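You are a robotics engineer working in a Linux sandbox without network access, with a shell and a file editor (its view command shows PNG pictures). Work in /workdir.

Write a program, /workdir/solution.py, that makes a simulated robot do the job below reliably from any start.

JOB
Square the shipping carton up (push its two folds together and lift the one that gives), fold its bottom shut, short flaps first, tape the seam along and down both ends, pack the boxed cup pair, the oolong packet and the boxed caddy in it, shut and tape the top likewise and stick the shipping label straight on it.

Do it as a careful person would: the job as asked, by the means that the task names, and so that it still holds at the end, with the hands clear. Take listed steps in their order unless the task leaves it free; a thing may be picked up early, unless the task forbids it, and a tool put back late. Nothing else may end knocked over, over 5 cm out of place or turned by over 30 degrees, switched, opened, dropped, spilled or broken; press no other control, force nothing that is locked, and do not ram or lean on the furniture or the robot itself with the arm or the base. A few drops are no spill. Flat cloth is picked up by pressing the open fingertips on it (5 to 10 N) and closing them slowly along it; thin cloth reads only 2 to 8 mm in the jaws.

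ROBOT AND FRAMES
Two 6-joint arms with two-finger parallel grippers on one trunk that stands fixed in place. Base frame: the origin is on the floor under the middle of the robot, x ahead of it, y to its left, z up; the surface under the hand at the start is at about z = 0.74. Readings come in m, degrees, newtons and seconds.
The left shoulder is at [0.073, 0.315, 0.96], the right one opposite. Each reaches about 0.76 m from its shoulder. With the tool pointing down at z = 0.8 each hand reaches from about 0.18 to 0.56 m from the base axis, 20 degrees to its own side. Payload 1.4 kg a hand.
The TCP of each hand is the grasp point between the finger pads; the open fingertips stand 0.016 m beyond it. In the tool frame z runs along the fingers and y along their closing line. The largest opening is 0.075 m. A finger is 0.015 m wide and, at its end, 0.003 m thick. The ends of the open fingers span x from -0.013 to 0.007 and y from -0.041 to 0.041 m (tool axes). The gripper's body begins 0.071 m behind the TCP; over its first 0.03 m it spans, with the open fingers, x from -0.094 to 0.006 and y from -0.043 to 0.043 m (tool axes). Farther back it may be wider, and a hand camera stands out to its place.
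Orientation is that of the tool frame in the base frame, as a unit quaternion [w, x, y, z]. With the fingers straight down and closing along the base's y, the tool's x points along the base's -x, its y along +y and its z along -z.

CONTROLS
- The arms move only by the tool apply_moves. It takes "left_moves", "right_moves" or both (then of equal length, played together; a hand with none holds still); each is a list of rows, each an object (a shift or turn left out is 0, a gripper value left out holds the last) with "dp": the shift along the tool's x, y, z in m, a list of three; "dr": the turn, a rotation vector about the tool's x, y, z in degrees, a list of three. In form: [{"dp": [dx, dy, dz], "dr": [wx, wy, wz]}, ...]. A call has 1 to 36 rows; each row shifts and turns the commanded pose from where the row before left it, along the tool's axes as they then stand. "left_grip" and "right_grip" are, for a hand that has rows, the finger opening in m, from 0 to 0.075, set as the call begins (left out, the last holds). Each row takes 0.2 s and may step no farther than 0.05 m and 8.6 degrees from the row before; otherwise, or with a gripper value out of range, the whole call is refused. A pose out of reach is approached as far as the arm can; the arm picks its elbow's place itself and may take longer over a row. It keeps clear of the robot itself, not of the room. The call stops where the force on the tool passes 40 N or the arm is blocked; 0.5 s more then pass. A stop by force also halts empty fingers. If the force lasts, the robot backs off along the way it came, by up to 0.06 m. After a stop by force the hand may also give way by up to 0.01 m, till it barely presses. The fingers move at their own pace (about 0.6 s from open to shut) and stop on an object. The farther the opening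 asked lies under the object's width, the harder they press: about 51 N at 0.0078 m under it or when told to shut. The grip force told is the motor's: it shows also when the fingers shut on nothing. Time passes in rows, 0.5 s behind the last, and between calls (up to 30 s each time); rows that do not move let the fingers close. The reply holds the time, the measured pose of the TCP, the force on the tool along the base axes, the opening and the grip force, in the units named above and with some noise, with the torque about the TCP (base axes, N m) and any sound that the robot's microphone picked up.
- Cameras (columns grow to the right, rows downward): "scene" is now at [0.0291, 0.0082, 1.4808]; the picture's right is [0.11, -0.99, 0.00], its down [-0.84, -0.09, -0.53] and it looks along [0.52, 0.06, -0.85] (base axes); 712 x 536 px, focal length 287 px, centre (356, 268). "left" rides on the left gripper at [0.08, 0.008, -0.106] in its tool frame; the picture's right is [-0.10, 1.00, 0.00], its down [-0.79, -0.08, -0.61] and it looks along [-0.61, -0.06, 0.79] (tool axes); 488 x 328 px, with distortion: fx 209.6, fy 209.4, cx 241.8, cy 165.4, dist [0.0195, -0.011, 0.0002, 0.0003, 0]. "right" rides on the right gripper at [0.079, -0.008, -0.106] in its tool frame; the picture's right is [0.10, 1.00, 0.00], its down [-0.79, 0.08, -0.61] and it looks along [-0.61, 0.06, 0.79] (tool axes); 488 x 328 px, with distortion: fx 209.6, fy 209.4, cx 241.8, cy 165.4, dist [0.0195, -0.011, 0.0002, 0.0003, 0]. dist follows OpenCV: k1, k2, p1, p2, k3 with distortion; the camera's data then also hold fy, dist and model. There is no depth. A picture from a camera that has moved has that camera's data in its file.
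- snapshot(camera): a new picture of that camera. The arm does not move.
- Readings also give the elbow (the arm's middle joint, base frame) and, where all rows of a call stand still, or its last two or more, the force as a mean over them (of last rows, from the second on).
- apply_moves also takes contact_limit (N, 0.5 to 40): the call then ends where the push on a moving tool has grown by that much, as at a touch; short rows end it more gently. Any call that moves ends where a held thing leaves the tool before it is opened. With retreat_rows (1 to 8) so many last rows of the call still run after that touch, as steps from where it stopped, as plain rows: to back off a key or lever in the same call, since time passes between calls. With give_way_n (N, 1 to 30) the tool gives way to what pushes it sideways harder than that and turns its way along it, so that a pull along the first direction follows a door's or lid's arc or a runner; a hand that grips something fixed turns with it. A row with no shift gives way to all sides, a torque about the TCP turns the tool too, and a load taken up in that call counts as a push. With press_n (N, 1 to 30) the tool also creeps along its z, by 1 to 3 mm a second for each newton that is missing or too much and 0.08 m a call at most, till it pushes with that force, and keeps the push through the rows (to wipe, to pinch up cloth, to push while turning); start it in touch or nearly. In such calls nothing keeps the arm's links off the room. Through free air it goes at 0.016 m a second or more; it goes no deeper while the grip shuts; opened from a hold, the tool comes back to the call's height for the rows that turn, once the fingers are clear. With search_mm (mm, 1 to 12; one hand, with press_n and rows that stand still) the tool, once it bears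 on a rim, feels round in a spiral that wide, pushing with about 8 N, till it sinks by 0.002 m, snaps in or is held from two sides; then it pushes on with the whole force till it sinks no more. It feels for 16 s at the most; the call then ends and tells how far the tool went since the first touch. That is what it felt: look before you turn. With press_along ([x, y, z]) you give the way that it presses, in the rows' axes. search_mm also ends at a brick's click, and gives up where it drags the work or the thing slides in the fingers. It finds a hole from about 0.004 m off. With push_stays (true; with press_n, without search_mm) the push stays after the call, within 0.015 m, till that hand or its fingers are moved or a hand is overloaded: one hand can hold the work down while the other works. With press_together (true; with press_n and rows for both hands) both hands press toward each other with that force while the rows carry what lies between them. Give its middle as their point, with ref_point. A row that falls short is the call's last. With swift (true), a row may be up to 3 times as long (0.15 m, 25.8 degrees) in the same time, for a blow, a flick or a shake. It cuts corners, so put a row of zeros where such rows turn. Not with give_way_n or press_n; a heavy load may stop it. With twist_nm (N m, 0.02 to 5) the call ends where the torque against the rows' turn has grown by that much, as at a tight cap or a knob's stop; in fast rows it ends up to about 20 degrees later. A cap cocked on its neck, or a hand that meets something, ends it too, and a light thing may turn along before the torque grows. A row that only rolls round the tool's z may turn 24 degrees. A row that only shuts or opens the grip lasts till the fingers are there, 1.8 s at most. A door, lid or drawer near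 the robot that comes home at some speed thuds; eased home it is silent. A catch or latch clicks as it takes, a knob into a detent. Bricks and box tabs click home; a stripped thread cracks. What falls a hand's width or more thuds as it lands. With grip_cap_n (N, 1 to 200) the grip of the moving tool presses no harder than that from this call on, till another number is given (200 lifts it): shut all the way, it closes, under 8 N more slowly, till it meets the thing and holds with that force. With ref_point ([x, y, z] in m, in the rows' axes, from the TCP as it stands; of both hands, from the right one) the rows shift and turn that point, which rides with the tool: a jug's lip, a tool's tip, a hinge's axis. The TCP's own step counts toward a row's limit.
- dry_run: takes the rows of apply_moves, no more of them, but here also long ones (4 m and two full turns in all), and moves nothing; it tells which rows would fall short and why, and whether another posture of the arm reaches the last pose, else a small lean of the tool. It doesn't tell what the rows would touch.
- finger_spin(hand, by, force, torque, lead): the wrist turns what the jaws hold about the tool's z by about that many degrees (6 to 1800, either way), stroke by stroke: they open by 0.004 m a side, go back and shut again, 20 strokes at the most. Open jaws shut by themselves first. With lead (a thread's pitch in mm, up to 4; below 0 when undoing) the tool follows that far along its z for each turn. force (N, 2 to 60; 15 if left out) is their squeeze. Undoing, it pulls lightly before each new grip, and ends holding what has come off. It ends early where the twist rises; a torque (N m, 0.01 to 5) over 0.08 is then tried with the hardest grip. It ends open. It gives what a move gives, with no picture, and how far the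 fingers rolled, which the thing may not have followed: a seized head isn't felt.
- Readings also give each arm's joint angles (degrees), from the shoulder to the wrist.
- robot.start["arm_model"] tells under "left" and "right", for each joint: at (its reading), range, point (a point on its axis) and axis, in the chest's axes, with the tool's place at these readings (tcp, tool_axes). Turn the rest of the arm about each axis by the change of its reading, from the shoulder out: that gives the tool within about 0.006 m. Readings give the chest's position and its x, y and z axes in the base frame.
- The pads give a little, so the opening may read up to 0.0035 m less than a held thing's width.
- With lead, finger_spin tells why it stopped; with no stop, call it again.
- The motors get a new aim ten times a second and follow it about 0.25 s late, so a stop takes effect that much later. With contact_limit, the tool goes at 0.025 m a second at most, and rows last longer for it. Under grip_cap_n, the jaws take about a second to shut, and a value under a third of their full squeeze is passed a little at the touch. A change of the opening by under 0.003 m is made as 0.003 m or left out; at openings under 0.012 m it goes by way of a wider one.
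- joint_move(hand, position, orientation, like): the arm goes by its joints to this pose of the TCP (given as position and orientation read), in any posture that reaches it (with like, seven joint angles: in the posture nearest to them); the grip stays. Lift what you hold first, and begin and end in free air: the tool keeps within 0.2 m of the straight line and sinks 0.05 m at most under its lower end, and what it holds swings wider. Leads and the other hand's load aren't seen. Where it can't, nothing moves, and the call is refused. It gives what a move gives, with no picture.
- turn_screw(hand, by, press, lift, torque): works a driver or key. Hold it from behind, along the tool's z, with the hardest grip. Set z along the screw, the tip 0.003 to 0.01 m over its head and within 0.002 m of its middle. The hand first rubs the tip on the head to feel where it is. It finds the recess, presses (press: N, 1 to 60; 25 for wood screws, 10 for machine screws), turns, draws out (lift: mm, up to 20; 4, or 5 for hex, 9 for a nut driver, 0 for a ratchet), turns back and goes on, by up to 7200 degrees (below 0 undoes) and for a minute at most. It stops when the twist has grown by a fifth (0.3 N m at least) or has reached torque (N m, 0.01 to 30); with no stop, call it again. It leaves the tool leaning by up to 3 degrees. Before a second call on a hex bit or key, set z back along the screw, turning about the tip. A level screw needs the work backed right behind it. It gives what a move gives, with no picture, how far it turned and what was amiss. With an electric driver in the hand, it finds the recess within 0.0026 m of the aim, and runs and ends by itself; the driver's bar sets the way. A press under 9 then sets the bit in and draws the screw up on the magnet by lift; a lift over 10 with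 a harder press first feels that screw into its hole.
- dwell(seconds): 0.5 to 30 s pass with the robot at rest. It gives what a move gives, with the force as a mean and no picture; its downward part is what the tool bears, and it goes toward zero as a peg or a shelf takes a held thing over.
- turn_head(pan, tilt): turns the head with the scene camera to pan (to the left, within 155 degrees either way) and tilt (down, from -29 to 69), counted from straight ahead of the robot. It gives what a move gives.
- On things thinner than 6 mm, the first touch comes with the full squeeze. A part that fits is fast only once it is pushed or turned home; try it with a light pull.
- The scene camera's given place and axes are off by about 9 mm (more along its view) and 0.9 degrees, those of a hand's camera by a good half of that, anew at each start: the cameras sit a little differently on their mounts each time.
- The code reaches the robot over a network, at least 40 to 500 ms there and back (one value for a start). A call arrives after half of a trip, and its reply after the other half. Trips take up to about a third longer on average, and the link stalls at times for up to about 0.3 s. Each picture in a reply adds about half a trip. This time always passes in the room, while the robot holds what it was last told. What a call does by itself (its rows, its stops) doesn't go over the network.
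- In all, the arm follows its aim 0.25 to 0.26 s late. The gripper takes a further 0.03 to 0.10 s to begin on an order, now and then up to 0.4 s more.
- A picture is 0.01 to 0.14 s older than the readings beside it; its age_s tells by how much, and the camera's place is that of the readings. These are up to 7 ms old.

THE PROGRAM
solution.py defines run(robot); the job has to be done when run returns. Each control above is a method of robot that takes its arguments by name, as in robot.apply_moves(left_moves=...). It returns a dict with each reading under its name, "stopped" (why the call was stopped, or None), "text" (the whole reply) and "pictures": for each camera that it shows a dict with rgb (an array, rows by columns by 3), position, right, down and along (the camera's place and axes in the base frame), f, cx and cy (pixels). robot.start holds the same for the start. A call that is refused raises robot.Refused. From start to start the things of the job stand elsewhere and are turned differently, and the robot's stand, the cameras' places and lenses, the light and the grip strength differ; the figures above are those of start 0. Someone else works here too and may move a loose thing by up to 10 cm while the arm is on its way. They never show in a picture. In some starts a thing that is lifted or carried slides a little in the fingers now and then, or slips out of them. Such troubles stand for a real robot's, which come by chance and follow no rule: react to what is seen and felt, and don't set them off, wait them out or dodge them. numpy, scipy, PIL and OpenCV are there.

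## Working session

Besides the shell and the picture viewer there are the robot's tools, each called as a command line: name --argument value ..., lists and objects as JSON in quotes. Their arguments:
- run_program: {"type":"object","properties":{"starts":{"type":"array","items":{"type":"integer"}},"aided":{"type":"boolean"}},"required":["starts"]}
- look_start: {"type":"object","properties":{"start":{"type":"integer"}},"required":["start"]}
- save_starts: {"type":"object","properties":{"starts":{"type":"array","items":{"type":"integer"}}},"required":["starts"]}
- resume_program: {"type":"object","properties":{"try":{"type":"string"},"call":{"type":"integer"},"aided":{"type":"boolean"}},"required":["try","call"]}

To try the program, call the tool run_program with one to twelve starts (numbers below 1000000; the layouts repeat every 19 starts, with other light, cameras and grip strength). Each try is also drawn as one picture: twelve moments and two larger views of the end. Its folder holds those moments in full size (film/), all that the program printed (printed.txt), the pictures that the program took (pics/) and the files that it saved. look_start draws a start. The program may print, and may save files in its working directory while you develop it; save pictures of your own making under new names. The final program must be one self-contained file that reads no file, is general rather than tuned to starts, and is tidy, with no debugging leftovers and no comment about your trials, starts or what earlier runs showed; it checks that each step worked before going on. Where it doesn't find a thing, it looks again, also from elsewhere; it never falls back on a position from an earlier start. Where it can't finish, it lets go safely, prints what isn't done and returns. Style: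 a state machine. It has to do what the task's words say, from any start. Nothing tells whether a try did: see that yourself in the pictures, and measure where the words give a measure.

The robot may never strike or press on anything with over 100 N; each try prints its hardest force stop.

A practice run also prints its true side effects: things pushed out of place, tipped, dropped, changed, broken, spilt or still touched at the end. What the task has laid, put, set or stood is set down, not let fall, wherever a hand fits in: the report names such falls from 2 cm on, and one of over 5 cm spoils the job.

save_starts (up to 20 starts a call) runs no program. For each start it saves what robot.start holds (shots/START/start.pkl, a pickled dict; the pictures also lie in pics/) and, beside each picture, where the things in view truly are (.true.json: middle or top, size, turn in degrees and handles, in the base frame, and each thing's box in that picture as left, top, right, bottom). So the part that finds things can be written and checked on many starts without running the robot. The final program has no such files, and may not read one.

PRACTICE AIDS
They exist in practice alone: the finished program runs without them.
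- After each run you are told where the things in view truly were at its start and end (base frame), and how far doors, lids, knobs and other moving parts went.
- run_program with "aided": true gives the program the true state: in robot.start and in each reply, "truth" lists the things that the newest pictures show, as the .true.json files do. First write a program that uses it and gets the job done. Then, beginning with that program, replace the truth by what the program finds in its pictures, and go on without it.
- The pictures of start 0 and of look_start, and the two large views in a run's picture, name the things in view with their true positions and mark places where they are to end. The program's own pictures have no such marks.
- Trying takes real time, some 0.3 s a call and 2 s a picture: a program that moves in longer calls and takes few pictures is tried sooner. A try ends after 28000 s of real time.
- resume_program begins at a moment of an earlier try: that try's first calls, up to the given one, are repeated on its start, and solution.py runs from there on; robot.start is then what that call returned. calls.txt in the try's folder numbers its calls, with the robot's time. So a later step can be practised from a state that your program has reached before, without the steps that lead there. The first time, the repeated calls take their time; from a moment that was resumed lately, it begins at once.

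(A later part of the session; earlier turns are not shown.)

```bash
cd /workdir; cat src/p4* src/p5*
```

```text
# ---------------------------------------------------------------- things and how they are found

# hue, its tolerance, and the saturations at which a pixel begins to count and counts fully
TINTS = {'card': (55, 30, .06, .24), 'tape': (58, 14, .4, .52), 'gun': (42, 26, .36, .54), 'red': (24, 18, .3, .5),
         'blue': (-110, 35, .12, .32), 'green': (160, 55, .06, .22), 'yellow': (78, 12, .2, .48)}
BLEED = .001                                   # a colour ends so far inside a thing's outline


def ramp(x, low, high):
    return np.clip((x - low) / (high - low), 0, 1)


def tinted(view, tint):
    """How much each pixel of a view has a colour, from 0 to 1."""
    if tint not in view.tints:
        r, g, b = colour = (view.rgb / view.white).transpose(2, 0, 1)
        value, warmth = colour.max(0), (r + g) / 2 - b
        saturation = np.hypot(r - g, warmth) / (value + .05)
        if tint in TINTS:
            hue, tolerance, low, high = TINTS[tint]
            off = abs(wrap(np.degrees(np.arctan2(warmth, r - g)) - hue))
            image = ramp(off, tolerance + 4, tolerance - 4) * ramp(saturation, low, high)
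        else:
            image = (ramp(value, .72, .45) * ramp(saturation, .4, .3) if tint == 'dark' else
                     ramp(value, .5, .85) * ramp(saturation, .2, .1))
        view.tints[tint] = image.astype(np.float32)
    return view.tints[tint]


OCTANTS = np.array(list(itertools.product((False, True), repeat=3)))


def cuboid(low, high):
    return np.where(OCTANTS, high, low)


def drum(x, y, radius, low, high):
    return vec(*[(x + radius * cos(a), y + radius * sin(a), z) for a in range(0, 360, 20) for z in (low, high)])


class Thing:
    """Convex solids of one colour, with a pose and perhaps some angles that give their shape."""

    def __init__(self, name, tint, pose, parts=(), shape=()):
        self.name, self.tint, self.pose, self.fixed_parts, self.shape = name, tint, pose, parts, vec(*shape)

    def parts(self):
        return self.fixed_parts

    def solids(self):
        return [self.pose[0] + part @ self.pose[1].T for part in self.parts()]

    def boxes(self):
        return [box(self.pose, part.min(0), part.max(0)) for part in self.parts()]

    def dots(self):
        """Points spread over it, as balls of no size in its own frame."""
        grids = [middle + vec(*itertools.product(*[np.linspace(-h, h, 1 + math.ceil(h / .02)) if h > .003 else (0,)
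                                                   for h in half])) @ axes.T for middle, axes, half in self.at(BASE).boxes()]
        return np.pad(np.vstack(grids), ((0, 0), (0, 1)))

    def at(self, pose, shape=None):
        other = copy.copy(self)
        other.pose, other.shape = pose, self.shape if shape is None else vec(*shape)
        return other

    def varied(self, x):
        return self.at(nudged(self.pose, x), self.shape + x[6:])

    @property
    def yaw(self):
        return wrap(heading(self.pose[1][:, 1]) - 90)

    def play(self):
        """How far each angle of its shape may be off."""
        return ()

    def variants(self):
        """The shapes that it may have if a step has gone wrong."""
        return [self]

    def on_table(self, shift, turn):
        """The spread (mm and degrees) of a thing that can only slide and turn on the table."""
        up = np.round(abs(self.pose[1][2]))
        return np.r_[shift * (1 - up), turn * up, self.play()]


def outline(view, solids, blocked):
    """Points on the visible outline: weights of the solids' corners, and outward directions in the picture."""
    points = np.vstack(solids)
    pixels, near = view.pixels(points).astype(np.float32), view.depth(points) < .03
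    mixes, normals, first, unit_rows = [], [], 0, np.eye(len(points))
    for solid in solids:
        hull = first + cv2.convexHull(pixels[first:first + len(solid)], returnPoints=False)[:, 0]
        first += len(solid)
        for i, j in zip(hull, np.roll(hull, -1)):
            along = pixels[j] - pixels[i]
            length = np.linalg.norm(along)
            if length > 2 and not near[i] and not near[j]:
                n = int(min(30, 1 + length / 4))
                t = (np.arange(n)[:, None] + .5) / n
                mixes.append((1 - t) * unit_rows[i] + t * unit_rows[j])
                normals += [(along[1] / length, -along[0] / length)] * n
    if not mixes:
        return np.zeros((0, len(points))), np.zeros((0, 2))
    mixes, normals = np.vstack(mixes), np.array(normals)
    at = view.pixels(mixes @ points)
    keep = ((at > 4) & (at < vec(*blocked.shape[::-1]) - 5)).all(1)
    keep &= view.sample((view.cover(solids) | blocked).astype(np.float32), at + 3 * normals) < .1
    keep &= view.sample(blocked.astype(np.float32), at - 3 * normals) < .1
    return mixes[keep], normals[keep]


def edges(view, tint, at, normals, reach, blocked):
    """How far along each normal the colour ends (pixels), and whether it does."""
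    n = int(np.clip(reach.max(), 2, 40))
    offsets = np.arange(-n - 4, n + 5)
    lines = at[:, None] + offsets[:, None] * normals[:, None]
    level, gone = view.sample(tinted(view, tint), lines), view.sample(blocked.astype(np.float32), lines)
    fall = ndimage.correlate1d(level, vec(.2, .4, .4, 0, -.4, -.4, -.2))
    fall[ndimage.maximum_filter1d(gone, 7) > .1] = 0
    worth = (fall * (1 - .4 * (offsets / np.maximum(reach, 2)[:, None]) ** 2))[:, 4:-4]
    rows, k = np.arange(len(at)), worth.argmax(1) + 4
    a, b, c = fall[rows, k - 1], fall[rows, k], fall[rows, k + 1]
    return offsets[k] + np.clip((a - c) / np.minimum(2 * (a - 2 * b + c), -1e-6), -.7, .7), worth.max(1) > .3


def fit(thing, views, spread, others=(), reach=.02):
    """Move a thing, within a spread, so that its outline meets the edges of its colour in the views.

    The result tells in .seen how many points of its outline are in view, and in .match what share of them fit.
    """
    free = np.flatnonzero(spread)
    basis, x = np.diag(spread)[free], np.zeros(len(free))
    hidden = [view.hidden | view.cover([s for other in others for s in other.solids()]) for view in views]
    for limit in np.geomspace(reach, .004, 7):
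        now = thing.varied(x @ basis)
        solids = now.solids()
        points = np.vstack(solids)
        slopes = np.array([np.vstack(thing.varied((x + d) @ basis).solids()) - points for d in .01 * np.eye(len(x))])
        J, r, seen, met = [np.zeros((0, len(x)))], [np.zeros(0)], 0, 0
        for view, blocked in zip(views, hidden):
            mixes, normals = outline(view, solids, blocked)
            if len(mixes) < 6:
                continue
            places = mixes @ points
            at, scale = view.pixels(places), view.focal[0] / view.depth(places)
            off, found = edges(view, thing.tint, at - BLEED * scale[:, None] * normals, normals, limit * scale, blocked)
            noise = (.5 + .001 * scale) * math.sqrt(1 + len(at) / 25)
            J.append((((view.pixels(places + mixes @ slopes) - at) * normals).sum(2).T / .01 / noise[:, None])[found])
            r.append(np.c_[off / noise, np.maximum(1, .4 * limit * scale) / noise][found].ravel())
            seen, met = seen + len(at), met + (found & (abs(off) < 1 + .002 * scale)).sum()
        J, (r, bound), step = np.vstack(J), np.concatenate(r).reshape(-1, 2).T, np.zeros(len(x))
        for _ in range(4):
            weighted = J.T / (1 + ((r - J @ step) / bound) ** 2)
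            step = np.linalg.solve(weighted @ J + np.eye(len(x)), weighted @ r - x)
        x += step
    now = thing.varied(x @ basis)
    now.seen, now.match = seen, met / max(seen, 1)
    return now


def overlap(thing, view, others=()):
    """What share of a thing's visible pixels have its colour, and what share of it is visible."""
    whole = view.cover(thing.solids())
    visible = whole & ~view.hidden & ~view.cover([s for other in others for s in other.solids()])
    return tinted(view, thing.tint)[visible].sum() / max(visible.sum(), 1), visible.sum() / max(whole.sum(), 1)


CELL, MAP_CORNER, MAP_SIZE = .005, vec(-.2, -1), (240, 400)
GRID = np.dstack(np.indices(MAP_SIZE)) * CELL + MAP_CORNER


def top_view(view, image, height=TABLE):
    """A picture as a map of the level plane at some height."""
    return view.sample(image.astype(np.float32), view.pixels(np.dstack([GRID, np.full(MAP_SIZE, height)])))


def patches(view, tint, height, least, others=()):
    """Patches of a colour within reach, as rectangles at a height: (middle, length, width, heading of the length)."""
    mask = (tinted(view, tint) > .5) & ~view.hidden & ~view.cover([s for other in others for s in other.solids()])
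    labels, _ = ndimage.label(ndimage.binary_opening(ndimage.binary_fill_holes(ndimage.binary_closing(mask)), np.ones((3, 3))))
    for k, window in enumerate(ndimage.find_objects(labels), 1):
        pixels = np.argwhere(labels[window] == k)[:, ::-1] + (window[1].start, window[0].start)
        points = view.at_height(pixels, height)
        if len(pixels) * (view.depth(points).mean() / view.focal[0]) ** 2 > least:
            middle, (a, b), angle = cv2.minAreaRect(points[:, :2].astype(np.float32))
            if math.hypot(*middle) < 1:
                yield vec(*middle, height), max(a, b), min(a, b), angle if a > b else angle + 90


class Carton(Thing):
    """Four walls around the z axis, whose bottom flaps are at +z.

    Its shape: the angle between the walls, then how far each flap is bent in, at the bottom and at the top,
    in the order left, right (short ones), +x, -x (long ones).
    """
    U, V, WALL, FLAP, BOARD = .1, .07, .048, .072, .0035

    def __init__(self, pose):
        super().__init__('carton', 'card', pose, shape=[2] + [0] * 8)
        self.taped = 0                         # how many of its two seams are taped

    def play(self):
        return vec(1 if self.taped else 6, *[6 * (self.taped <= end) for end in (0, 1) for _ in range(4)]) * (not self.flat)

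    def varied(self, x):
        """As it is squared up, the middle of a lying carton rises."""
        other = super().varied(x)
        other.pose = raised(other.pose, round(abs(self.pose[1][2, 0])) * self.V * (sin(other.shape[0]) - sin(self.shape[0])))
        return other

    def variants(self):
        if abs(self.pose[1][2, 2]) < .5:
            angles = () if self.taped else (2, 22, 36, 50, 68, 88)
            return [self.varied(np.r_[np.zeros(6), angle - self.shape[0], np.zeros(8)]) for angle in angles] or [self]
        end = int(self.pose[1][2, 2] < 0)
        folds = ((0, 0, 0, 0), (45, 45, 0, 0), (45, 45, 0, 45), (45, 45, 45, 0), (88, 88, 52, 52), (90, 90, 90, 90))
        return [self.folded(end, *bends) for bends in folds] if self.taped <= end else [self]

    def folded(self, end, *bends):
        """The carton with the flaps of its bottom (0) or top (1) bent so."""
        return self.at(self.pose, np.r_[self.shape[:1 + 4 * end], bends, self.shape[5 + 4 * end:]])

    def panels(self):
        """The frames of the walls and then the flaps (x outward, y along the hinge, z from it), and their half widths."""
        side = vec(sin(self.shape[0]), -cos(self.shape[0]), 0)
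        walls = []
        for middle, along, half in (((0, self.U, 0), -side, self.V), ((0, -self.U, 0), side, self.V),
                                    (self.V * side, (0, 1, 0), self.U), (-self.V * side, (0, -1, 0), self.U)):
            R = Rz(heading(along) - 90)
            walls.append(((middle + R[:, 0] * self.BOARD / 2, R), half))
        return walls + [(on(F, (vec(0, 0, end * (self.WALL - self.BOARD * (half == self.V))), Rx(90 - 90 * end) @ Ry(-bend))),
                         half - .0015) for end, bends in zip((1, -1), self.shape[1:].reshape(2, 4))
                        for (F, half), bend in zip(walls, bends)]

    def extents(self):
        t = self.BOARD / 2
        return [(F, (-t, -half, -self.WALL * (k < 4)), (t, half, self.WALL if k < 4 else self.FLAP))
                for k, (F, half) in enumerate(self.panels())]

    def parts(self):
        plates = [F[0] + cuboid(low, high) @ F[1].T for F, low, high in self.extents()]
        return [np.vstack(plates[:4])] + plates[4:]

    def boxes(self):
        return [box(on(self.pose, F), low, high) for F, low, high in self.extents()]

    def near_side(self, view):
        """The walls and flaps that stand between a camera and the inside."""
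        eye = on(inverse(self.pose), view.pose)[0]
        return Thing(self.name, self.tint, self.pose, [F[0] + cuboid(low, high) @ F[1].T for F, low, high in self.extents()
                                                       if (eye - F[0]) @ F[1][:, 0] > 0])

    @property
    def flat(self):
        return self.shape[0] < 25


def find_carton(view, others):
    guesses = [Carton((middle, Rz(wrap(angle + 90, 180)) @ Ry(-90)))
               for middle, _, _, angle in patches(view, 'card', TABLE + .006, .04, others)]
    return best_of(guesses, view, others)


def best_of(guesses, view, others, need=.55):
    """The guess that fits a view best, or None."""
    found = [fit(guess, [view], guess.on_table(20, 15), others) for guess in guesses]
    scores = [thing.match * (thing.seen > 12) * min(1, overlap(thing, view, others)[0] / .6) for thing in found]
    return found[np.argmax(scores)] if max(scores, default=0) > need else None


GOODS = {'boxed cup pair': ('blue', (.104, .054, .038)), 'oolong packet': ('green', (.088, .05, .034)),
         'boxed caddy': ('yellow', (.054, .054, .04))}


def find_good(name, view, others):
    tint, size = GOODS[name]
    size = vec(*size)
    guesses = [Thing(name, tint, frame(*middle[:2], angle + turn, TABLE + size[2] / 2), [cuboid(-size / 2, size / 2)])
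               for middle, length, _, angle in patches(view, tint, TABLE + size[2] / 2, .3 * size[0] * size[1], others)
               if length < 2 * size[0] + .02 for turn in (0, -30, 30)]
    return best_of(guesses, view, others)


class Gun(Thing):
    """The tape gun.  Its frame is at the roller, with x away from the handle and z along the roller."""
    HEIGHT = .029
    ROLL, HANDLE = drum(-.104, .0595, .053, -.0255, .0255), cuboid((-.294, .023, -.0155), (-.165, .043, .0155))

    def __init__(self, pose):
        super().__init__('tape gun', 'gun', pose, [self.ROLL, self.HANDLE])

    def boxes(self):
        roll = [box(on(self.pose, frame(-.104, .0595, a)), (-.046, -.027, -.026), (.046, .027, .026)) for a in (0, 60, 120)]
        return roll + [super().boxes()[1], box(self.pose, (-.165, -.008, -.029), (.012, .03, .026))]


def find_gun(view, others):
    guesses = []
    for roll, across, _, _ in patches(view, 'red', TABLE + 2 * Gun.HEIGHT, .002, others):
        for handle, length, _, _ in patches(view, 'red', TABLE + .04, .001, others):
            if across < .1 and .06 < length < .16 and .08 < np.linalg.norm(roll - handle) < .18:
                R = Rz(heading(roll - handle) - heading(Gun.ROLL.mean(0) - Gun.HANDLE.mean(0)))
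                guesses.append(Gun((vec(*(roll - R @ Gun.ROLL.mean(0))[:2], TABLE + Gun.HEIGHT), R)))
    return best_of(guesses, view, others)


def tape_marks(views, F, rows):
    """For each visible row across a seam, whether it shows tape: more orange than the card, or else glossy.

    F has its y along the seam and its z out of the face.
    """
    across, marks = vec(-.058, -.052, -.046, -.008, 0, .008, .046, .052, .058), np.full(len(rows), np.nan)
    points = F[0] + vec(*[[(x, y, 0) for x in across] for y in rows]) @ F[1].T
    for view in views:
        if unit(view.pose[0] - F[0]) @ F[1][:, 2] > .2:
            pixels = view.pixels(points)
            r, _, b = view.sample((view.rgb / view.white).astype(np.float32), pixels).transpose(2, 0, 1)
            orange, bright = (np.median(x[:, 3:6], 1) - np.maximum(np.median(x[:, :3], 1), np.median(x[:, 6:], 1))
                              for x in (1 - b / (r + .01), np.log(r + .01)))
            seen = ((pixels > 2) & (pixels < vec(*view.hidden.shape[::-1]) - 3)).all((1, 2))
            seen &= view.sample(view.hidden.astype(np.float32), pixels).max(1) < .1
            marks[seen] = np.fmax(marks, np.maximum(orange / .08, bright / .12))[seen]
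    return marks[~np.isnan(marks)] > 1


# The feeder's frame is at the middle of the label that it offers, with x away from the label's free end.
LABEL_HEIGHT = .075
FEEDER, LABEL = cuboid((-.017, -.06, -LABEL_HEIGHT), (.092, .06, 0)), cuboid((-.05, -.031, 0), (.05, .031, .0003))


def find_feeder(view, others):
    """Looks for a white label on a dark top."""
    dark = top_view(view, tinted(view, 'dark') * ~view.hidden, TABLE + LABEL_HEIGHT)
    white = top_view(view, tinted(view, 'white') * ~view.hidden, TABLE + LABEL_HEIGHT)
    best = -1, None
    for yaw in range(-60, 61, 10):
        x, y = np.tensordot(Rz(yaw)[:2, :2].T, np.mgrid[-22:23, -22:23] * CELL, 1)
        label = (abs(x) < .045) & (abs(y) < .027)
        top = (x > -.02) & (x < .088) & (abs(y) < .056) & ((x > .055) | (abs(y) > .035))
        score = np.minimum(cv2.filter2D(dark, -1, top / top.sum()), cv2.filter2D(white, -1, label / label.sum()) + .15)
        if score.max() > best[0]:
            place = MAP_CORNER + CELL * vec(*np.unravel_index(score.argmax(), score.shape))
            best = score.max(), frame(*place, yaw, TABLE + LABEL_HEIGHT)
    return best_of([Thing('label feeder', 'dark', best[1], [FEEDER])], view, others, .3) if best[0] > .75 else None


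def label_on(feeder):
    return Thing('label', 'white', feeder.pose, [LABEL])


def find_near(variants, view, others):
    """Looks for a thing that may have been moved along the table, and may have one of several shapes."""
    worth = (2 * tinted(view, variants[0].tint) - 1) * ~view.hidden * ~view.cover([s for other in others for s in other.solids()])
    guesses, shifts = [], np.arange(-.125, .13, .025)
    for variant in variants:
        place, R = variant.pose
        solids = [s - place for s in variant.solids()]
        moves = [(place + (x, y, 0), Rz(turn)) for x in shifts for y in shifts for turn in (-40, -20, 0, 20, 40)]
        moves.sort(key=lambda m: -worth[view.cover([m[0] + s @ m[1].T for s in solids])].sum())
        guesses += [variant.at((p, turn @ R)) for p, turn in moves[:3]]
    return best_of(guesses, view, others, .45)

# ---------------------------------------------------------------- the map of the bench

CLUTTER_TOP = TABLE + .075


def cells(points):
    return tuple(np.clip(np.round((points[..., :2] - MAP_CORNER) / CELL).astype(int), 0, np.subtract(MAP_SIZE, 1)).T)


def boards(points):
    """Boxes round the upright boards (the leaflets) among points."""
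    points = points[(points[:, 2] > CLUTTER_TOP + .015) & (points[:, 2] < 1.1)]
    _, groups = connected_components(np.linalg.norm(points[:, None, :2] - points[:, :2], axis=2) < .07)
    for group in (points[groups == k] for k in np.flatnonzero(np.bincount(groups) >= 10)):
        for limit in (.03, .012, .006):
            middle = group.mean(0)
            normal = np.linalg.svd(group - middle, full_matrices=False)[2][2]
            group = group[abs((group - middle) @ normal) <= max(limit, np.median(abs((group - middle) @ normal)))]
        normal *= np.sign(normal[:2] @ middle[:2])
        R = Rz(heading(normal)) @ Ry(-math.degrees(math.asin(normal[2])))
        if R[2, 2] > .8:
            along, up = (group - middle) @ R[:, 1], (vec(TABLE, 1.04) - middle[2]) / R[2, 2]
            yield box((middle, R), (-.003, along.min() - .025, up[0]), (.05, along.max() + .025, up[1]))


class Bench:
    """The table, what stands fast on it, and the things of the job."""

    def __init__(self, eyes, views, points):
        self.things, scene = {}, views[0]
        for name in ('tape gun', *GOODS, 'carton', 'label feeder'):
            found = (self.search(name, view) for view in views)
            self.things[name] = next(filter(None, found), None)
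            if self.things[name] is None:
                raise Setback(f'the {name} is nowhere to be seen')
        F = self.levelling(views)
        eyes.reframe(F, views)
        for name, thing in self.things.items():
            self.things[name] = fit(thing, views, thing.on_table(20, 15), self.others(name), .015)
        wall = box(self.things['label feeder'].pose, (.11, -2, -1), (.3, 2, 1))
        self.fixed = [wall, *boards(F[0] + points @ F[1].T)]
        self.find_table(scene)
        self.find_clutter(scene)

    def others(self, *names):
        """The things that may hide the named ones."""
        return [thing for name, thing in self.things.items()
                if thing and name not in names and not (name == 'carton' and thing.flat)]

    def search(self, name, view):
        others = self.others(name)
        if name in GOODS:
            return find_good(name, view, others)
        return {'carton': find_carton, 'tape gun': find_gun, 'label feeder': find_feeder}[name](view, others)

    def levelling(self, views):
        """The change of frame that puts the things' feet on a level table."""
        rows, errors = [], []
        for name, thing in self.things.items():
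            found = fit(thing, views, np.r_[20, 20, 20, thing.on_table(0, 15)[3:]], self.others(name))
            x, y, z = np.vstack(found.solids()).mean(0)
            weight = found.match * (.3 if name == 'label feeder' else 1)
            rows.append(weight * vec(1, y, .45 - x))
            errors.append(weight * (thing.pose[0][2] - found.pose[0][2]))
        rows = np.array(rows)
        lift, *turn = np.linalg.solve(rows.T @ rows + np.diag((.002, .002, .002)), rows.T @ errors)
        R, pivot = rotmat(np.degrees((*turn, 0))), vec(.45, 0, TABLE)
        return pivot + (0, 0, lift) - R @ pivot, R

    def find_table(self, scene):
        """How far inside the table's edge each cell of the map lies, up to the feeder."""
        place, R = self.things['label feeder'].pose
        white = (top_view(scene, tinted(scene, 'white') * ~scene.hidden) > .5) & ((GRID - place[:2]) @ R[:2, 0] < 0)
        labels, _ = ndimage.label(ndimage.binary_opening(white, iterations=2))
        large = np.bincount(labels[labels > 0]) > .15 * (labels > 0).sum()
        hull = cv2.convexHull(np.argwhere(large[labels])[:, ::-1].astype(np.int32))
        table = cv2.fillConvexPoly(np.zeros(MAP_SIZE, np.uint8), hull, 1)
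        self.inside = (ndimage.distance_transform_edt(table) - ndimage.distance_transform_edt(1 - table)) * CELL

    def find_clutter(self, scene):
        """How far each cell of the map lies from things that are no part of the job."""
        grey = (scene.rgb / scene.white).mean(2).astype(np.float32)
        rough = cv2.morphologyEx(cv2.GaussianBlur(grey, (0, 0), .8), cv2.MORPH_GRADIENT, np.ones((3, 3))) > .13
        known = scene.cover([corners(b) for b in self.room().boxes[1:] + [PLATE]])
        strange = (rough | (tinted(scene, 'white') < .6) | scene.hidden) & ~ndimage.binary_dilation(known, iterations=6)
        wood = top_view(scene, (grey > .5) & (tinted(scene, 'card') > .5)) > .5
        clutter = (top_view(scene, strange) > .5) & ((self.inside > .015) | wood)
        clutter = ndimage.binary_opening(ndimage.binary_closing(clutter, iterations=2), iterations=1)
        labels, _ = ndimage.label(clutter)
        clutter &= np.bincount(labels.ravel())[labels] * CELL ** 2 > .0008
        clutter |= (self.inside < 0) & (abs(GRID[..., 1]) > .5)
        self.free = ndimage.distance_transform_edt(~clutter) * CELL

    def clutter_distance(self, points):
        return np.hypot(self.free[cells(points)], np.maximum(points[:, 2] - CLUTTER_TOP, 0))

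    def room(self, *without):
        """All obstacles but the table, without some things."""
        things = [thing for name, thing in self.things.items() if thing and name not in without]
        return Room(self.fixed + [b for thing in things for b in thing.boxes()], self.clutter_distance)
```

```bash
cd /workdir; cat src/p6* src/p7*
```

```text
# ---------------------------------------------------------------- hand poses for the work
# Most are given in the carton's deck frame: y along the seam to the left, x away from the robot, z up,
# with the origin in the middle at the height of the upper short flaps' hinges.

HINGE = Carton.WALL - Carton.BOARD             # from the carton's middle to those hinges
END = Carton.U + Carton.BOARD                  # from its middle to the outside of an end wall
LID = .0053                                    # from those hinges to the top of the shut carton
# the height of the carton's middle after 0 to 3 quarter turns: lying, bottom up, lying, upright
MIDDLE = TABLE + vec(.0735, .12, .0735, .0505)


def mirrored(x, y, z):
    """A vector for the left hand, and its mirror image for the right."""
    return {h: vec(x, SIDE[h] * y, z) for h in HANDS}


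def pressing(arm, F, lift=0.):
    """Fingertips on the flat carton, whose middle is at F."""
    place = F[0] + F[1] @ (-.02, .11 * arm.side, .004 + lift)
    way = heading(place - arm.base[0])
    return arm.nearest(lambda turn, tilt: tips(place, pointing(way + turn, 8 + tilt)), (6, 3))


def clamping(arm, F, out=0., lift=0., splay=22):
    """Fingertips against an end wall from above, to slide the standing carton."""
    s = arm.side
    tilt = np.interp(-s * heading(F[1][:, 0]), (-60, 0, 60), (0, 20, 38))
    return arm.nearest(lambda i, j: on(F, tips((0, s * (END + .001 + out), lift - .025),
                                               Ry(-tilt - i) @ Rx(-s * (splay + j)) @ DOWN)), (3, 1))


SPLAY, SPIN = 60, (-60, 44)                    # fingers 60 degrees from upright spin this far for a quarter turn


def spinning(hand, F, spin, out=0., lift=0.):
    """Fingertips against an end wall at F; the carton rolls with them as the hands spin."""
    s = SIDE[hand]
    return on(F, tips((0, s * (END + out), lift), Ry(-20) @ Rx(-s * SPLAY) @ DOWN @ Rz(-s * spin)))


def stop_pose(wall, lift=0., out=0.):
    """The left fingertips on the table at the left fold; wall is the frame of the long wall that lies on the table."""
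    return on(wall, tips((0, Carton.U + .002 + out, .0022 + lift), Rx(-48) @ DOWN))


def at_fold(wall, angle, radius, point, lift=0.):
    """A point of the right hand at the fold that rises; far from the robot, the hand also leans forward."""
    lean = 22 * ramp(wall[0][0], .36, .46) * ramp(angle, 45, 120)
    return on(wall, tips((0, -Carton.U - radius * cos(angle), Carton.BOARD + radius * sin(angle) + lift),
                         Ry(-lean) @ Rx(np.interp(angle, (25, 70, 108, 130), (54, 42, 42, 30))) @ DOWN, point))


def nudging(wall, angle, out=0., lift=0.):
    """The upper edge of the shut fingertips at that fold."""
    return at_fold(wall, angle, 2 * Carton.V + out, TIP + (0, .003, 0), lift)


def fork(wall, angle, back=0.):
    """The fold between the open fingers."""
    return at_fold(wall, angle, 2 * Carton.V + .004, vec(-.003, 0, np.interp(angle, (90, 118), (.004, .008)) + back))


def end_on(hand, roll, dip, forward):
    """The tool pointing in along the seam, its camera below and rolled toward the robot."""
    s = SIDE[hand]
    z = Rz(s * forward) @ Rx(s * dip) @ (0, -s, 0)
    camera = -vec(sin(roll), 0, cos(roll))
    x = unit(camera - z * (camera @ z))
    return np.column_stack([x, np.cross(z, x), z])


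def blade(hand, x, y, z, roll=15, width=0., back=.04):
    """The straight edge of the lower finger, some way back from its tip, on a short flap."""
    R = end_on(hand, roll, 20, 5)
    return tips((x, SIDE[hand] * y, z), R, vec(.006, -np.sign(R[2, 1]) * (width / 2 + .003 + .2 * back), .016 - back))


def on_flap(side, bend, y, radius, off):
    """A point just outside the far (1) or near (-1) long flap."""
    return side * (.072 - radius * sin(bend) + off * cos(bend)), y, .004 + radius * cos(bend) + off * sin(bend) / 2


def near_flap(hand, bend):
    s = SIDE[hand]
    return tips(on_flap(-1, bend, -s * .01, .056, .004), Ry(-35) @ Rx(-s * 25) @ DOWN)


def far_flap(hand, bend, y=.06):
    return tips(on_flap(1, bend, SIDE[hand] * y, .06, np.interp(bend, (0, 50), (.014, .006))), end_on(hand, 40, 25, 10),
                vec(.004, 0, .016))


# The gun is held from the far side for taping; the wrist reaches that grip only if the gun lies turned to the right.
TAPING_GRIP = vec(-.197, .033, -.006), Ry(-10) @ Rz(180) @ DOWN
UPRIGHT = vec([0, 0, -1], [0, -1, 0], [-1, 0, 0])


def roller(y, z, lean=0):
    """The gun's pose with its roller in the plane of the seam, and its handle leaning to the left."""
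    return vec(0, y, z), Rx(-lean) @ UPRIGHT


def bridging(z):
    """The open left fingers across the seam."""
    return tips((0, .055, z), pointing(-90, 38))


def holding_down(z):
    """The left fingertips on the far flap, beside the gun's way."""
    return tips((.054, 0, z), pointing(-143, 55))


def from_above(good, turn, tilt, aside=0., rise=.002):
    """A grip on a good, in its frame; it may be set aside toward the camera."""
    return vec(-aside * cos(turn), -aside * sin(turn), good.fixed_parts[0][:, 2].max() + rise), pointing(turn, tilt)


def pinching(azimuth, pitch):
    """Fingers that close up and down, with the camera on their left."""
    return Rz(azimuth) @ Ry(pitch) @ vec([0, 0, 1], [1, 0, 0], [0, 1, 0])


LABEL_X = -.036


def laying(angle, y=0., z=0.):
    """The right hand with the label, whose free end rests on the carton."""
    return tips((LABEL_X, .05 - .087 * cos(angle) + y, LID + .002 + .087 * sin(angle) + z), pinching(90, 28))


def rubbing(y, z):
    return tips((LABEL_X, y, LID + z), pointing(-90, 25))


# For each good: its place along the seam and above the carton's floor; the hand's azimuth, tilt and shift along it.
PACKING = {'boxed cup pair': (.04, 0, -90, -10, .017), 'oolong packet': (.04, .038, -90, -10, 0),
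           'boxed caddy': (-.063, 0, 90, -12, 0)}

# ---------------------------------------------------------------- planning
# A plan is judged by its needs.  Each is a dict of poses by hand that the arms must take at once, a thing that their
# links must then keep clear of, an array of balls that must be free, or a number.  Its ease is 0 if it only just
# works and 1 if it has good margins.

EASIEST = 1.3
SITES = [(x, y) for x in np.arange(.3, .56, .015) for y in np.arange(-.2, .19, .015)]


def carton_pose(site, turns):
    return on(raised(site, MIDDLE[turns]), (np.zeros(3), Ry(90 * turns - 90)))


def packing_grips(name, good):
    """The grips that leave room for the hand inside the carton."""
    return [from_above(good, turn, *PACKING[name][3:], .005) for turn in range(0, 360, 90 if name == 'boxed caddy' else 180)]


def plain_grips(name, thing):
    """Grips by which a thing can be moved over the table, each with a cost."""
    if name == 'tape gun':
        return [(.004 * abs(tilt - 15) + 2 * abs(along + .22), (vec(along, .033, -.006), pointing(0, tilt)))
                for tilt in range(-25, 36, 10) for along in (-.228, -.21, -.195)]
    return [(.004 * abs(tilt), from_above(thing, turn, tilt)) for tilt in range(-18, 55, 9)
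            for turn in range(0, 360, 90 if name == 'boxed caddy' else 180)]


class Planner:
    """Chooses places and poses that the arms reach well and without touching anything."""

    def __init__(self, eyes, bench):
        self.arms, self.eyes, self.bench = eyes.arms, eyes, bench

    def moment(self, poses, room, width, work):
        """The ease of poses that the arms take at once, and the balls that cover the arms then."""
        ease, groups = 9, []
        for h, pose in poses.items():
            q, margin = self.arms[h].ik(pose)
            if margin < 0:
                return margin / 6, []
            groups.append(np.vstack(self.arms[h].ball_groups(q, width)))
            ease = min(ease, margin / 6, room.gap(groups[-1]) / .02, BODY.gap(groups[-1][5:]) / .012)
            if work:
                ease = min(ease, work.gap(groups[-1][:11]) / .01)
        if len(groups) == 2:
            ease = min(ease, ball_gap(groups[0][:11], groups[1]) / .015, ball_gap(groups[0], groups[1][:11]) / .015)
        return ease, groups

    def judge(self, needs, room, width=.03, floor=-9):
        """The ease of a plan (or of as much of it as shows it to be below floor), and the space that it takes."""
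        least, space, work = EASIEST, [], None
        for need in needs:
            if isinstance(need, Thing):
                work = Room(need.boxes())
                continue
            if isinstance(need, dict):
                (ease, balls), work = self.moment(need, room, width, work), None
            elif isinstance(need, np.ndarray):
                ease, balls = min(room.gap(need), BODY.gap(need)) / .015, [need]
            else:
                ease, balls = need, []
            least, space = min(least, ease, .7 + .3 * ease), space + balls
            if least <= floor:
                break
        return least, np.vstack(space or [np.zeros((0, 4))])

    def choose(self, options, needs, room, width=.03, penalty=None):
        """The best of the options (cost, choice), and its ease."""
        best = -9, None, -9
        for cost, choice in sorted(options, key=lambda option: option[0]):
            if EASIEST - cost <= best[0]:
                break
            ease, space = self.judge(needs(choice), room, width, best[0] + cost)
            worth = ease - cost - (penalty(space) if penalty and ease - cost > best[0] else 0)
            if worth > best[0]:
                best = worth, choice, ease
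        return best[1:]

    def footing(self, points):
        """How safely points lie over the table."""
        return self.bench.inside[cells(points)].min() / .02

    def in_the_way(self, space):
        """The goods on the table that lie in some space."""
        return [name for name in GOODS if self.bench.things[name] and Room(self.bench.things[name].boxes()).gap(space) < .02]

    def site(self, needs, here, yaws, movable=GOODS):
        """The best place for the carton: near where it is, with a heading early in yaws, and with few goods to move."""
        options = [(.1 + .03 * k + .7 * math.hypot(x - here[0][0], y - here[0][1]), frame(x, y, yaw))
                   for k, yaw in enumerate(yaws) for x, y in SITES]
        return self.choose(options, needs, self.bench.room('carton', *movable), penalty=lambda space: .1 * len(self.in_the_way(space)))

    def grip(self, hand, name, grips, *places, room=None):
        """The best of some grips (cost, grip) on a thing where it lies and at further places."""
        def needs(grip):
            return ({hand: raised(on(F, grip), lift)} for F in (self.bench.things[name].pose, *places) for lift in (0, .06))

        return self.choose(grips, needs, room or self.bench.room(name), .075 if name in GOODS else .05)

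    def plain_grip(self, hand, name, *places):
        """A grip by which a thing can be moved; if need be, one for which the carton has to make way."""
        grips = plain_grips(name, self.bench.things[name])
        grip, ease = self.grip(hand, name, grips, *places)
        if ease < .2:
            grip, ease = self.grip(hand, name, grips, *places, room=self.bench.room(name, 'carton'))
        if ease < -.4:
            raise Setback(f'there is no room to take the {name}')
        return grip

    def packing_grip(self, name, room=None):
        return self.grip('left', name, [(0, grip) for grip in packing_grips(name, self.bench.things[name])], room=room)

    def parking(self, name, keep_free):
        """A grip on a good, and a place for it from which it can be packed."""
        good, room = self.bench.things[name], self.bench.room(name)
        grip, dots, packing = self.plain_grip('left', name), good.dots(), packing_grips(name, good)

        def needs(F):
            body = placed(F, dots)
            yield self.footing(body) - 1
            yield (ball_gap(vec((*F[0], 0)), keep_free) - np.linalg.norm(dots, axis=1).max()) / .025
            yield body + (0, 0, 0, .01)
            yield from ({'left': raised(on(F, grip), lift)} for lift in (0, .06))
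            yield max(self.judge([{'left': raised(on(F, g), lift)} for lift in (0, .06)], room, .075)[0] for g in packing)

        options = [(.3 * math.hypot(x - .33, y - .5), frame(x, y, yaw, good.pose[0][2])) for x in np.arange(.24, .55, .025)
                   for y in np.arange(.1, .56, .025) for yaw in range(0, 360, 30)]
        place, ease = self.choose(options, needs, room, .075)
        if ease < -.3:
            raise Setback(f'there is no room to set the {name} down')
        return grip, place

    def gun_rest(self):
        """A place far to the right where the gun can be taken by the taping grip."""
        gun, room = self.bench.things['tape gun'], self.bench.room('tape gun')
        grip, dots = self.plain_grip('right', 'tape gun'), gun.dots()

        def needs(F):
            yield self.footing(on(F, frame(-.115, .045, 0))[0][None]) - 1
            yield from ({'right': raised(on(F, g), lift)} for g in (TAPING_GRIP, grip) for lift in (0, .07))
            yield placed(F, dots)

        handles = [frame(x, y, yaw, gun.pose[0][2]) for x in np.arange(.24, .5, .015) for y in np.arange(-.45, -.1, .015)
                   for yaw in range(-85, -35, 7)]
        rests = [on(F, frame(-TAPING_GRIP[0][0], -TAPING_GRIP[0][1], 0)) for F in handles]
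        rest, ease = self.choose([(3 * (placed(F, dots)[:, 1].max() + .4), F) for F in rests], needs, room, .05)
        if ease < -.3:
            raise Setback('there is no room to take the tape gun')
        return rest

    def viewpoint(self, hand, target, azimuth, elevation=30, distance=.28, **beside):
        """A pose from which a hand's camera sees a target from about the given direction, beside the other hand."""
        options = [(.012 * abs(turn) + .015 * abs(rise) + 2 * abs(further) + .002 * abs(roll),
                    (Rz(azimuth + turn) @ Ry(-elevation - rise) @ (distance + further, 0, 0), roll))
                   for turn in range(-60, 61, 15) for rise in range(-10, 41, 10) for further in (-.04, 0, .05)
                   for roll in (-60, -30, 0, 30, 60)]

        def pose_of(choice):
            return on(looking(target + choice[0], target, choice[1], 12), inverse(self.eyes.mount[hand]))

        def needs(choice):
            yield {hand: pose_of(choice)}
            for h, pose in beside.items():
                yield ball_gap(*[self.arms[k].balls(self.arms[k].ik(p)[0]) for k, p in ((h, pose), (hand, pose_of(choice)))]) / .03

        return pose_of(self.choose(options, needs, self.bench.room() + [TABLE_TOP], .08)[0])
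```

```bash
cd /workdir; cat src/p8*
```

```text
# ---------------------------------------------------------------- looking and handling

FOOTPRINT = vec(*itertools.product((-.075, .075), (-.1, .1), (0,), (0,)))
UPWARD = vec(0, 0, 1)


class Worker:
    """Keeps track of the things of the job, and moves them about."""

    def __init__(self, robot):
        self.arms = Arms(robot)
        self.eyes = Eyes(robot, self.arms)
        self.bench = self.plan = None
        self.turns = 0                         # quarter turns that the carton has been rolled
        self.held = {}                         # by hand: a thing, and the tool's pose in its frame

    @property
    def carton(self):
        return self.bench.things['carton']

    @property
    def site(self):
        return frame(*self.carton.pose[0][:2], self.carton.yaw)

    def deck(self, site=None, turns=None):
        return raised(site or self.site, MIDDLE[turns or self.turns] + HINGE)

    def expect(self, pose, shape=None):
        self.bench.things['carton'] = self.carton.at(pose, shape)

    def carton_room(self, site):
        """The carton as an obstacle, were it slid to a site."""
        return Room(self.carton.at(on(site, on(inverse(self.site), self.carton.pose))).boxes())

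    def travel(self, goals, grip=None):
        self.arms.travel(goals, self.bench.room(), grip)

    def park(self, *hands):
        self.arms.park(self.bench.room(), hands or HANDS)

    # ---- looking

    def views(self, *hands):
        return [self.eyes.look(name) for name in ('scene', *hands)]

    def watch(self, target, elevation=30, azimuth=120):
        """Views of a place from the head and from both sides."""
        poses = {}
        for h in HANDS:
            poses[h] = self.plan.viewpoint(h, target, self.carton.yaw + azimuth * SIDE[h], elevation, **poses)
        self.travel(poses)
        return self.views(*HANDS)

    def others(self, name):
        return self.bench.others(name) + [self.in_hand(h) for h in self.held if self.held[h][0].name != name]

    def see(self, name, views, doubt=1):
        """Measure a thing where it is expected.  False if the views show that it is not there."""
        thing = self.bench.things[name]
        found = fit(thing, views, doubt * thing.on_table(10, 5), self.others(name), .018 * doubt)
        if found.seen >= 20 and found.match >= .45:
            self.bench.things[name] = found
        return found.seen < 20 or found.match >= .45

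    def find(self, name):
        """Search for a thing, from the head and then from either hand."""
        thing = self.bench.things[name]
        for camera in ('scene', *HANDS):
            if camera in HANDS:
                self.travel({camera: self.plan.viewpoint(camera, thing.pose[0], 150 * SIDE[camera], 55, .35)})
            view = self.eyes.look(camera)
            found = None if name == 'carton' else self.bench.search(name, view)
            if found := found or find_near(thing.variants(), view, self.others(name)):
                self.bench.things[name] = found
            if camera in HANDS:
                self.park(camera)
            if found:
                return
        raise Setback(f'the {name} is nowhere to be seen')

    def look_round(self):
        """With the arms drawn back, see where all loose things are."""
        self.park()
        views = self.views()
        for name in ('carton', 'tape gun', *GOODS):
            if self.bench.things[name] and not self.see(name, views):
                self.find(name)

    def approach(self, name, poses_of, grip):
        """Bring hands near a thing, and make sure that it is still there."""
        self.travel(poses_of(), grip)
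        before = self.bench.things[name].pose[0]
        if not self.see(name, self.views(*grip)) or np.linalg.norm(self.bench.things[name].pose[0] - before) > .018:
            raise Mishap(f'the {name} is not where it was')
        self.arms.go(poses_of())
        self.arms.settle(*grip)

    # ---- things in one hand

    def in_hand(self, hand):
        thing, grip = self.held[hand]
        return thing.at(on(self.arms[hand].pose, inverse(grip)))

    def hold(self, hand, thing, grip):
        self.held[hand], self.arms[hand].load = (thing, grip), placed(inverse(grip), thing.dots())

    def let_go(self, hand, pose):
        thing, _ = self.held.pop(hand)
        self.bench.things[thing.name] = thing.at(pose)
        self.arms[hand].load, self.arms[hand].weight, self.arms[hand].point = None, 0., TIP

    def check_hold(self, hand, *cameras):
        """Make sure that a hand still holds its thing, and measure how."""
        (thing, grip), arm = self.held[hand], self.arms[hand]
        if arm.width < (.04 if thing.name in GOODS else .008):
            now = self.in_hand(hand)
            self.let_go(hand, frame(*now.pose[0][:2], now.yaw, thing.pose[0][2]))
            self.arms.move(hand, grip=arm.width + .02, rows=2)
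            raise Mishap(f'the {thing.name} is not in the hand')
        views = self.views(hand, *cameras)
        carried = Thing(thing.name, thing.tint, arm.pose, thing.at(inverse(grip)).solids())
        found = fit(carried, views, vec(5, 2, 5, 2, 5, 2), () if thing.name in GOODS else self.others(thing.name), .012)
        if found.seen >= 20 and found.match >= .45:
            self.hold(hand, thing, on(grip, on(inverse(found.pose), arm.pose)))

    def take(self, hand, name, grip):
        arms, things, soft = self.arms, self.bench.things, name in GOODS
        self.approach(name, lambda: {hand: raised(on(things[name].pose, grip), .055)}, {hand: .075 if soft else .05})
        thing, pose = things[name], on(things[name].pose, grip)
        if not arms.move(hand, pose, step=.01):
            raise Setback(f'the hand was stopped over the {name}')
        arms.settle(hand)
        arms.move(hand, grip=0, rows=5, grip_cap_n=15 if soft else 200)
        self.hold(hand, thing, on(inverse(thing.pose), arms[hand].pose))
        things[name], arms[hand].weight = None, 1 if soft else 4.5
        arms.move(hand, raised(pose, .03))
        self.check_hold(hand)

    def put(self, hand, place, lift=.03):
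        """Set the held thing down at a place."""
        arms, thing = self.arms, self.held[hand][0]
        self.travel({hand: raised(on(place, self.held[hand][1]), lift)})
        self.check_hold(hand)
        pose = on(place, self.held[hand][1])
        arms.move(hand, raised(pose, .02))
        arms.settle(hand)
        arms.move(hand, pose, step=.005)
        self.let_go(hand, place)
        arms.move(hand, grip=min(.075, arms[hand].width + (.014 if thing.name in GOODS else .03)), rows=3)
        arms.move(hand, raised(pose, .06))
        self.see(thing.name, self.views(hand))

    def carry(self, hand, name, grip, place):
        """Move a thing to a place, after sliding the carton off if it stands in the arm's way."""
        arm, start = self.arms[hand], self.bench.things[name].pose
        space = np.vstack([balls for F in (start, place) for lift in (0, .06)
                           for balls in arm.ball_groups(arm.ik(raised(on(F, grip), lift))[0], .075 if name in GOODS else .05)])
        if self.carton_room(self.site).gap(space) < .002:
            site, ease = self.plan.site(self.sliding(lambda F: [self.carton_room(F).gap(space) / .02]), self.site, [self.carton.yaw], ())
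            if ease < 0:
                raise Setback(f'the carton stands too near to the {name}')
            self.slide(site)
        self.take(hand, name, grip)
        self.put(hand, place)

    def move_gun(self, place):
        self.carry('right', 'tape gun', self.plan.plain_grip('right', 'tape gun', place), place)

    def move_aside(self, name, keep_free):
        self.carry('left', name, *self.plan.parking(name, keep_free))

    def clear(self, needs):
        """Move the goods out of the space that a plan takes."""
        _, space = self.plan.judge(needs, self.bench.room('carton', *GOODS))
        for name in self.plan.in_the_way(space):
            self.move_aside(name, space)

    # ---- the carton in both hands

    def holds(self, site, out=0., lift=0.):
        """Where the fingertips take the carton to slide it."""
        if self.carton.flat:
            return {h: pressing(self.arms[h], raised(site, TABLE + .004), lift) for h in HANDS}
        standing_open = self.carton.shape[1 if self.turns == 1 else 5] < 45
        return {h: clamping(self.arms[h], self.deck(site), out, lift, 35 if standing_open else 22) for h in HANDS}

    def sliding(self, needs):
        """Some needs, with those of sliding the carton to where they are met."""
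        here, dots = self.site, placed(on(inverse(self.site), self.carton.pose), self.carton.dots())

        def with_slide(site):
            yield self.plan.footing(placed(site, FOOTPRINT))
            yield from needs(site)
            for F in blend(here, site, 2)[::-1]:
                yield placed(F, dots)
                yield self.holds(F)
            yield self.holds(site, .02, .02)
            for turn in (-3, 3):
                yield from needs(on(site, frame(0, 0, turn)))
        return with_slide

    def slide(self, site):
        arms, flat = self.arms, self.carton.flat

        def pushes(F, force):
            return {h: -force * UPWARD if flat else F[1] @ (0, -SIDE[h] * force, 0) for h in HANDS}

        self.approach('carton', lambda: self.holds(self.site, .02, .02), dict.fromkeys(HANDS, 0))
        here, stance = self.site, on(inverse(self.site), self.carton.pose)
        arms.go(self.holds(here), step=.007)
        arms.stay(push=pushes(here, 5))
        way = blend(here, site, steps(here, site, .06, 15))
        for F in way:
            arms.go(self.holds(F), push=pushes(F, 5), hold=int(F is way[-1]))
        lag = {h: (arms[h].aim[0] - arms[h].pose[0]) * (1, 1, 0) for h in HANDS}
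        arms.go({h: shifted(arms[h].aim, np.clip(lag[h], -.015, .015)) for h in HANDS}, rows=3)
        arms.go(self.holds(site), rows=2, push=pushes(site, 0))
        arms.go(self.holds(site, .02, .02), self.holds(site, .03, .05))
        self.expect(on(site, stance))

    def prepare(self, needs, yaws):
        """Bring the carton to a place where some needs are met, with one of some headings, and clear that place."""
        for enough in (.8, .4, .2, .1, -9):
            self.look_round()
            ease = self.plan.judge(needs(self.site), self.bench.room('carton', *GOODS))[0]
            if min(abs(self.carton.yaw - yaw) for yaw in yaws) > 9 or self.plan.footing(placed(self.site, FOOTPRINT)) < -1:
                ease = -9
            if ease >= enough:
                break
            site, best = self.plan.site(self.sliding(needs), self.site, yaws)
            if best < ease + .2:
                break
            self.clear(itertools.chain(self.sliding(needs)(site), [self.holds(self.site, .02, .02)]))
            self.slide(site)
        if ease < -.5:
            raise Setback('there is no room for this work')
        self.clear(needs(self.site))

    def spindle(self, site, height, spin, out=0.):
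        return {h: spinning(h, raised(site, height), spin, out) for h in HANDS}

    def span(self):
        """The distance between the two hands' fingertips."""
        return np.linalg.norm(np.subtract(*[arm.pose[0] + arm.pose[1] @ TIP for arm in self.arms.arm.values()]))

    def gripping(self, site, turns=None):
        """The needs of taking the carton up to roll it."""
        return [self.spindle(site, MIDDLE[turns or self.turns], SPIN[0], out) for out in (0, .025)]

    def rolling(self):
        """For stages of a quarter turn: the hands' spin, a height that keeps the carton just off the table, and its corners."""
        corners = np.vstack(self.carton.parts())
        for share in np.linspace(0, 1, 7):
            points = np.vstack([corners @ Ry(90 * (self.turns + np.clip(share + d, 0, 1)) - 90).T for d in (-.12, 0, .12)])
            yield np.interp(share, (0, 1), SPIN), TABLE + .014 - points[:, 2].min(), np.pad(points, ((0, 0), (0, 1)))

    def roll(self, then, yaws):
        """Give the carton a quarter turn about its length, and set it down where it suits the needs that come next."""
        self.prepare(self.gripping, (0, 10, -10, 20, -20))
        arms, here, stages = self.arms, self.site, list(self.rolling())
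        low, high = MIDDLE[self.turns:self.turns + 2]

        def needs(F):
            yield self.plan.footing(placed(F, FOOTPRINT))
            yield from (self.spindle(F, height, spin) for spin, height, _ in stages[::3])
            yield from (self.spindle(F, high, SPIN[1], out) for out in (0, .025))
            yield np.vstack([placed(raised(F, height), points) for _, height, points in stages[::2]])
            yield placed(raised(blend(here, F, 2)[0], stages[0][1]), stages[0][2])

        def pushes(F, force):
            return {h: F[1] @ (0, -SIDE[h] * force, 0) for h in HANDS}

        site, ease = self.plan.site(lambda F: itertools.chain(needs(F), then(F)), here, yaws)
        if ease < .5:
            site, _ = self.plan.site(needs, here, (0, 10, -10))
        self.clear(needs(site))
        self.approach('carton', lambda: self.spindle(self.site, low, SPIN[0], .022), dict.fromkeys(HANDS, 0))
        arms.go(self.spindle(self.site, low, SPIN[0]), step=.007)
        arms.stay(push=pushes(self.site, 7))
        width, way = self.span(), [self.spindle(site, height, spin) for spin, height, _ in stages]
        for leg in ([self.spindle(self.site, stages[0][1], SPIN[0]), way[0]], way[1:3], way[3:5], way[5:]):
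            arms.go(*leg, push=pushes(site, 7))
            if self.span() < width - .014:
                break
        else:
            arms.go(self.spindle(site, high, SPIN[1]), step=.006)
        arms.stay(push=pushes(site, 0))
        arms.go({h: shifted(arms[h].aim, site[1] @ v) for h, v in mirrored(0, .03, 0).items()})
        self.expect(carton_pose(site, self.turns + 1))
        if not self.see('carton', self.watch(self.carton.pose[0]), 1.5):
            self.park()
            view = self.eyes.look()
            guesses = [self.carton.at(carton_pose(site, self.turns + k)) for k in (0, 1)]
            self.bench.things['carton'] = find_near(guesses, view, self.others('carton')) or guesses[0]
        if abs(self.carton.pose[1][2] @ carton_pose(site, self.turns)[1][2]) > .5:
            raise Mishap('the carton has not rolled over')
        self.turns += 1
```

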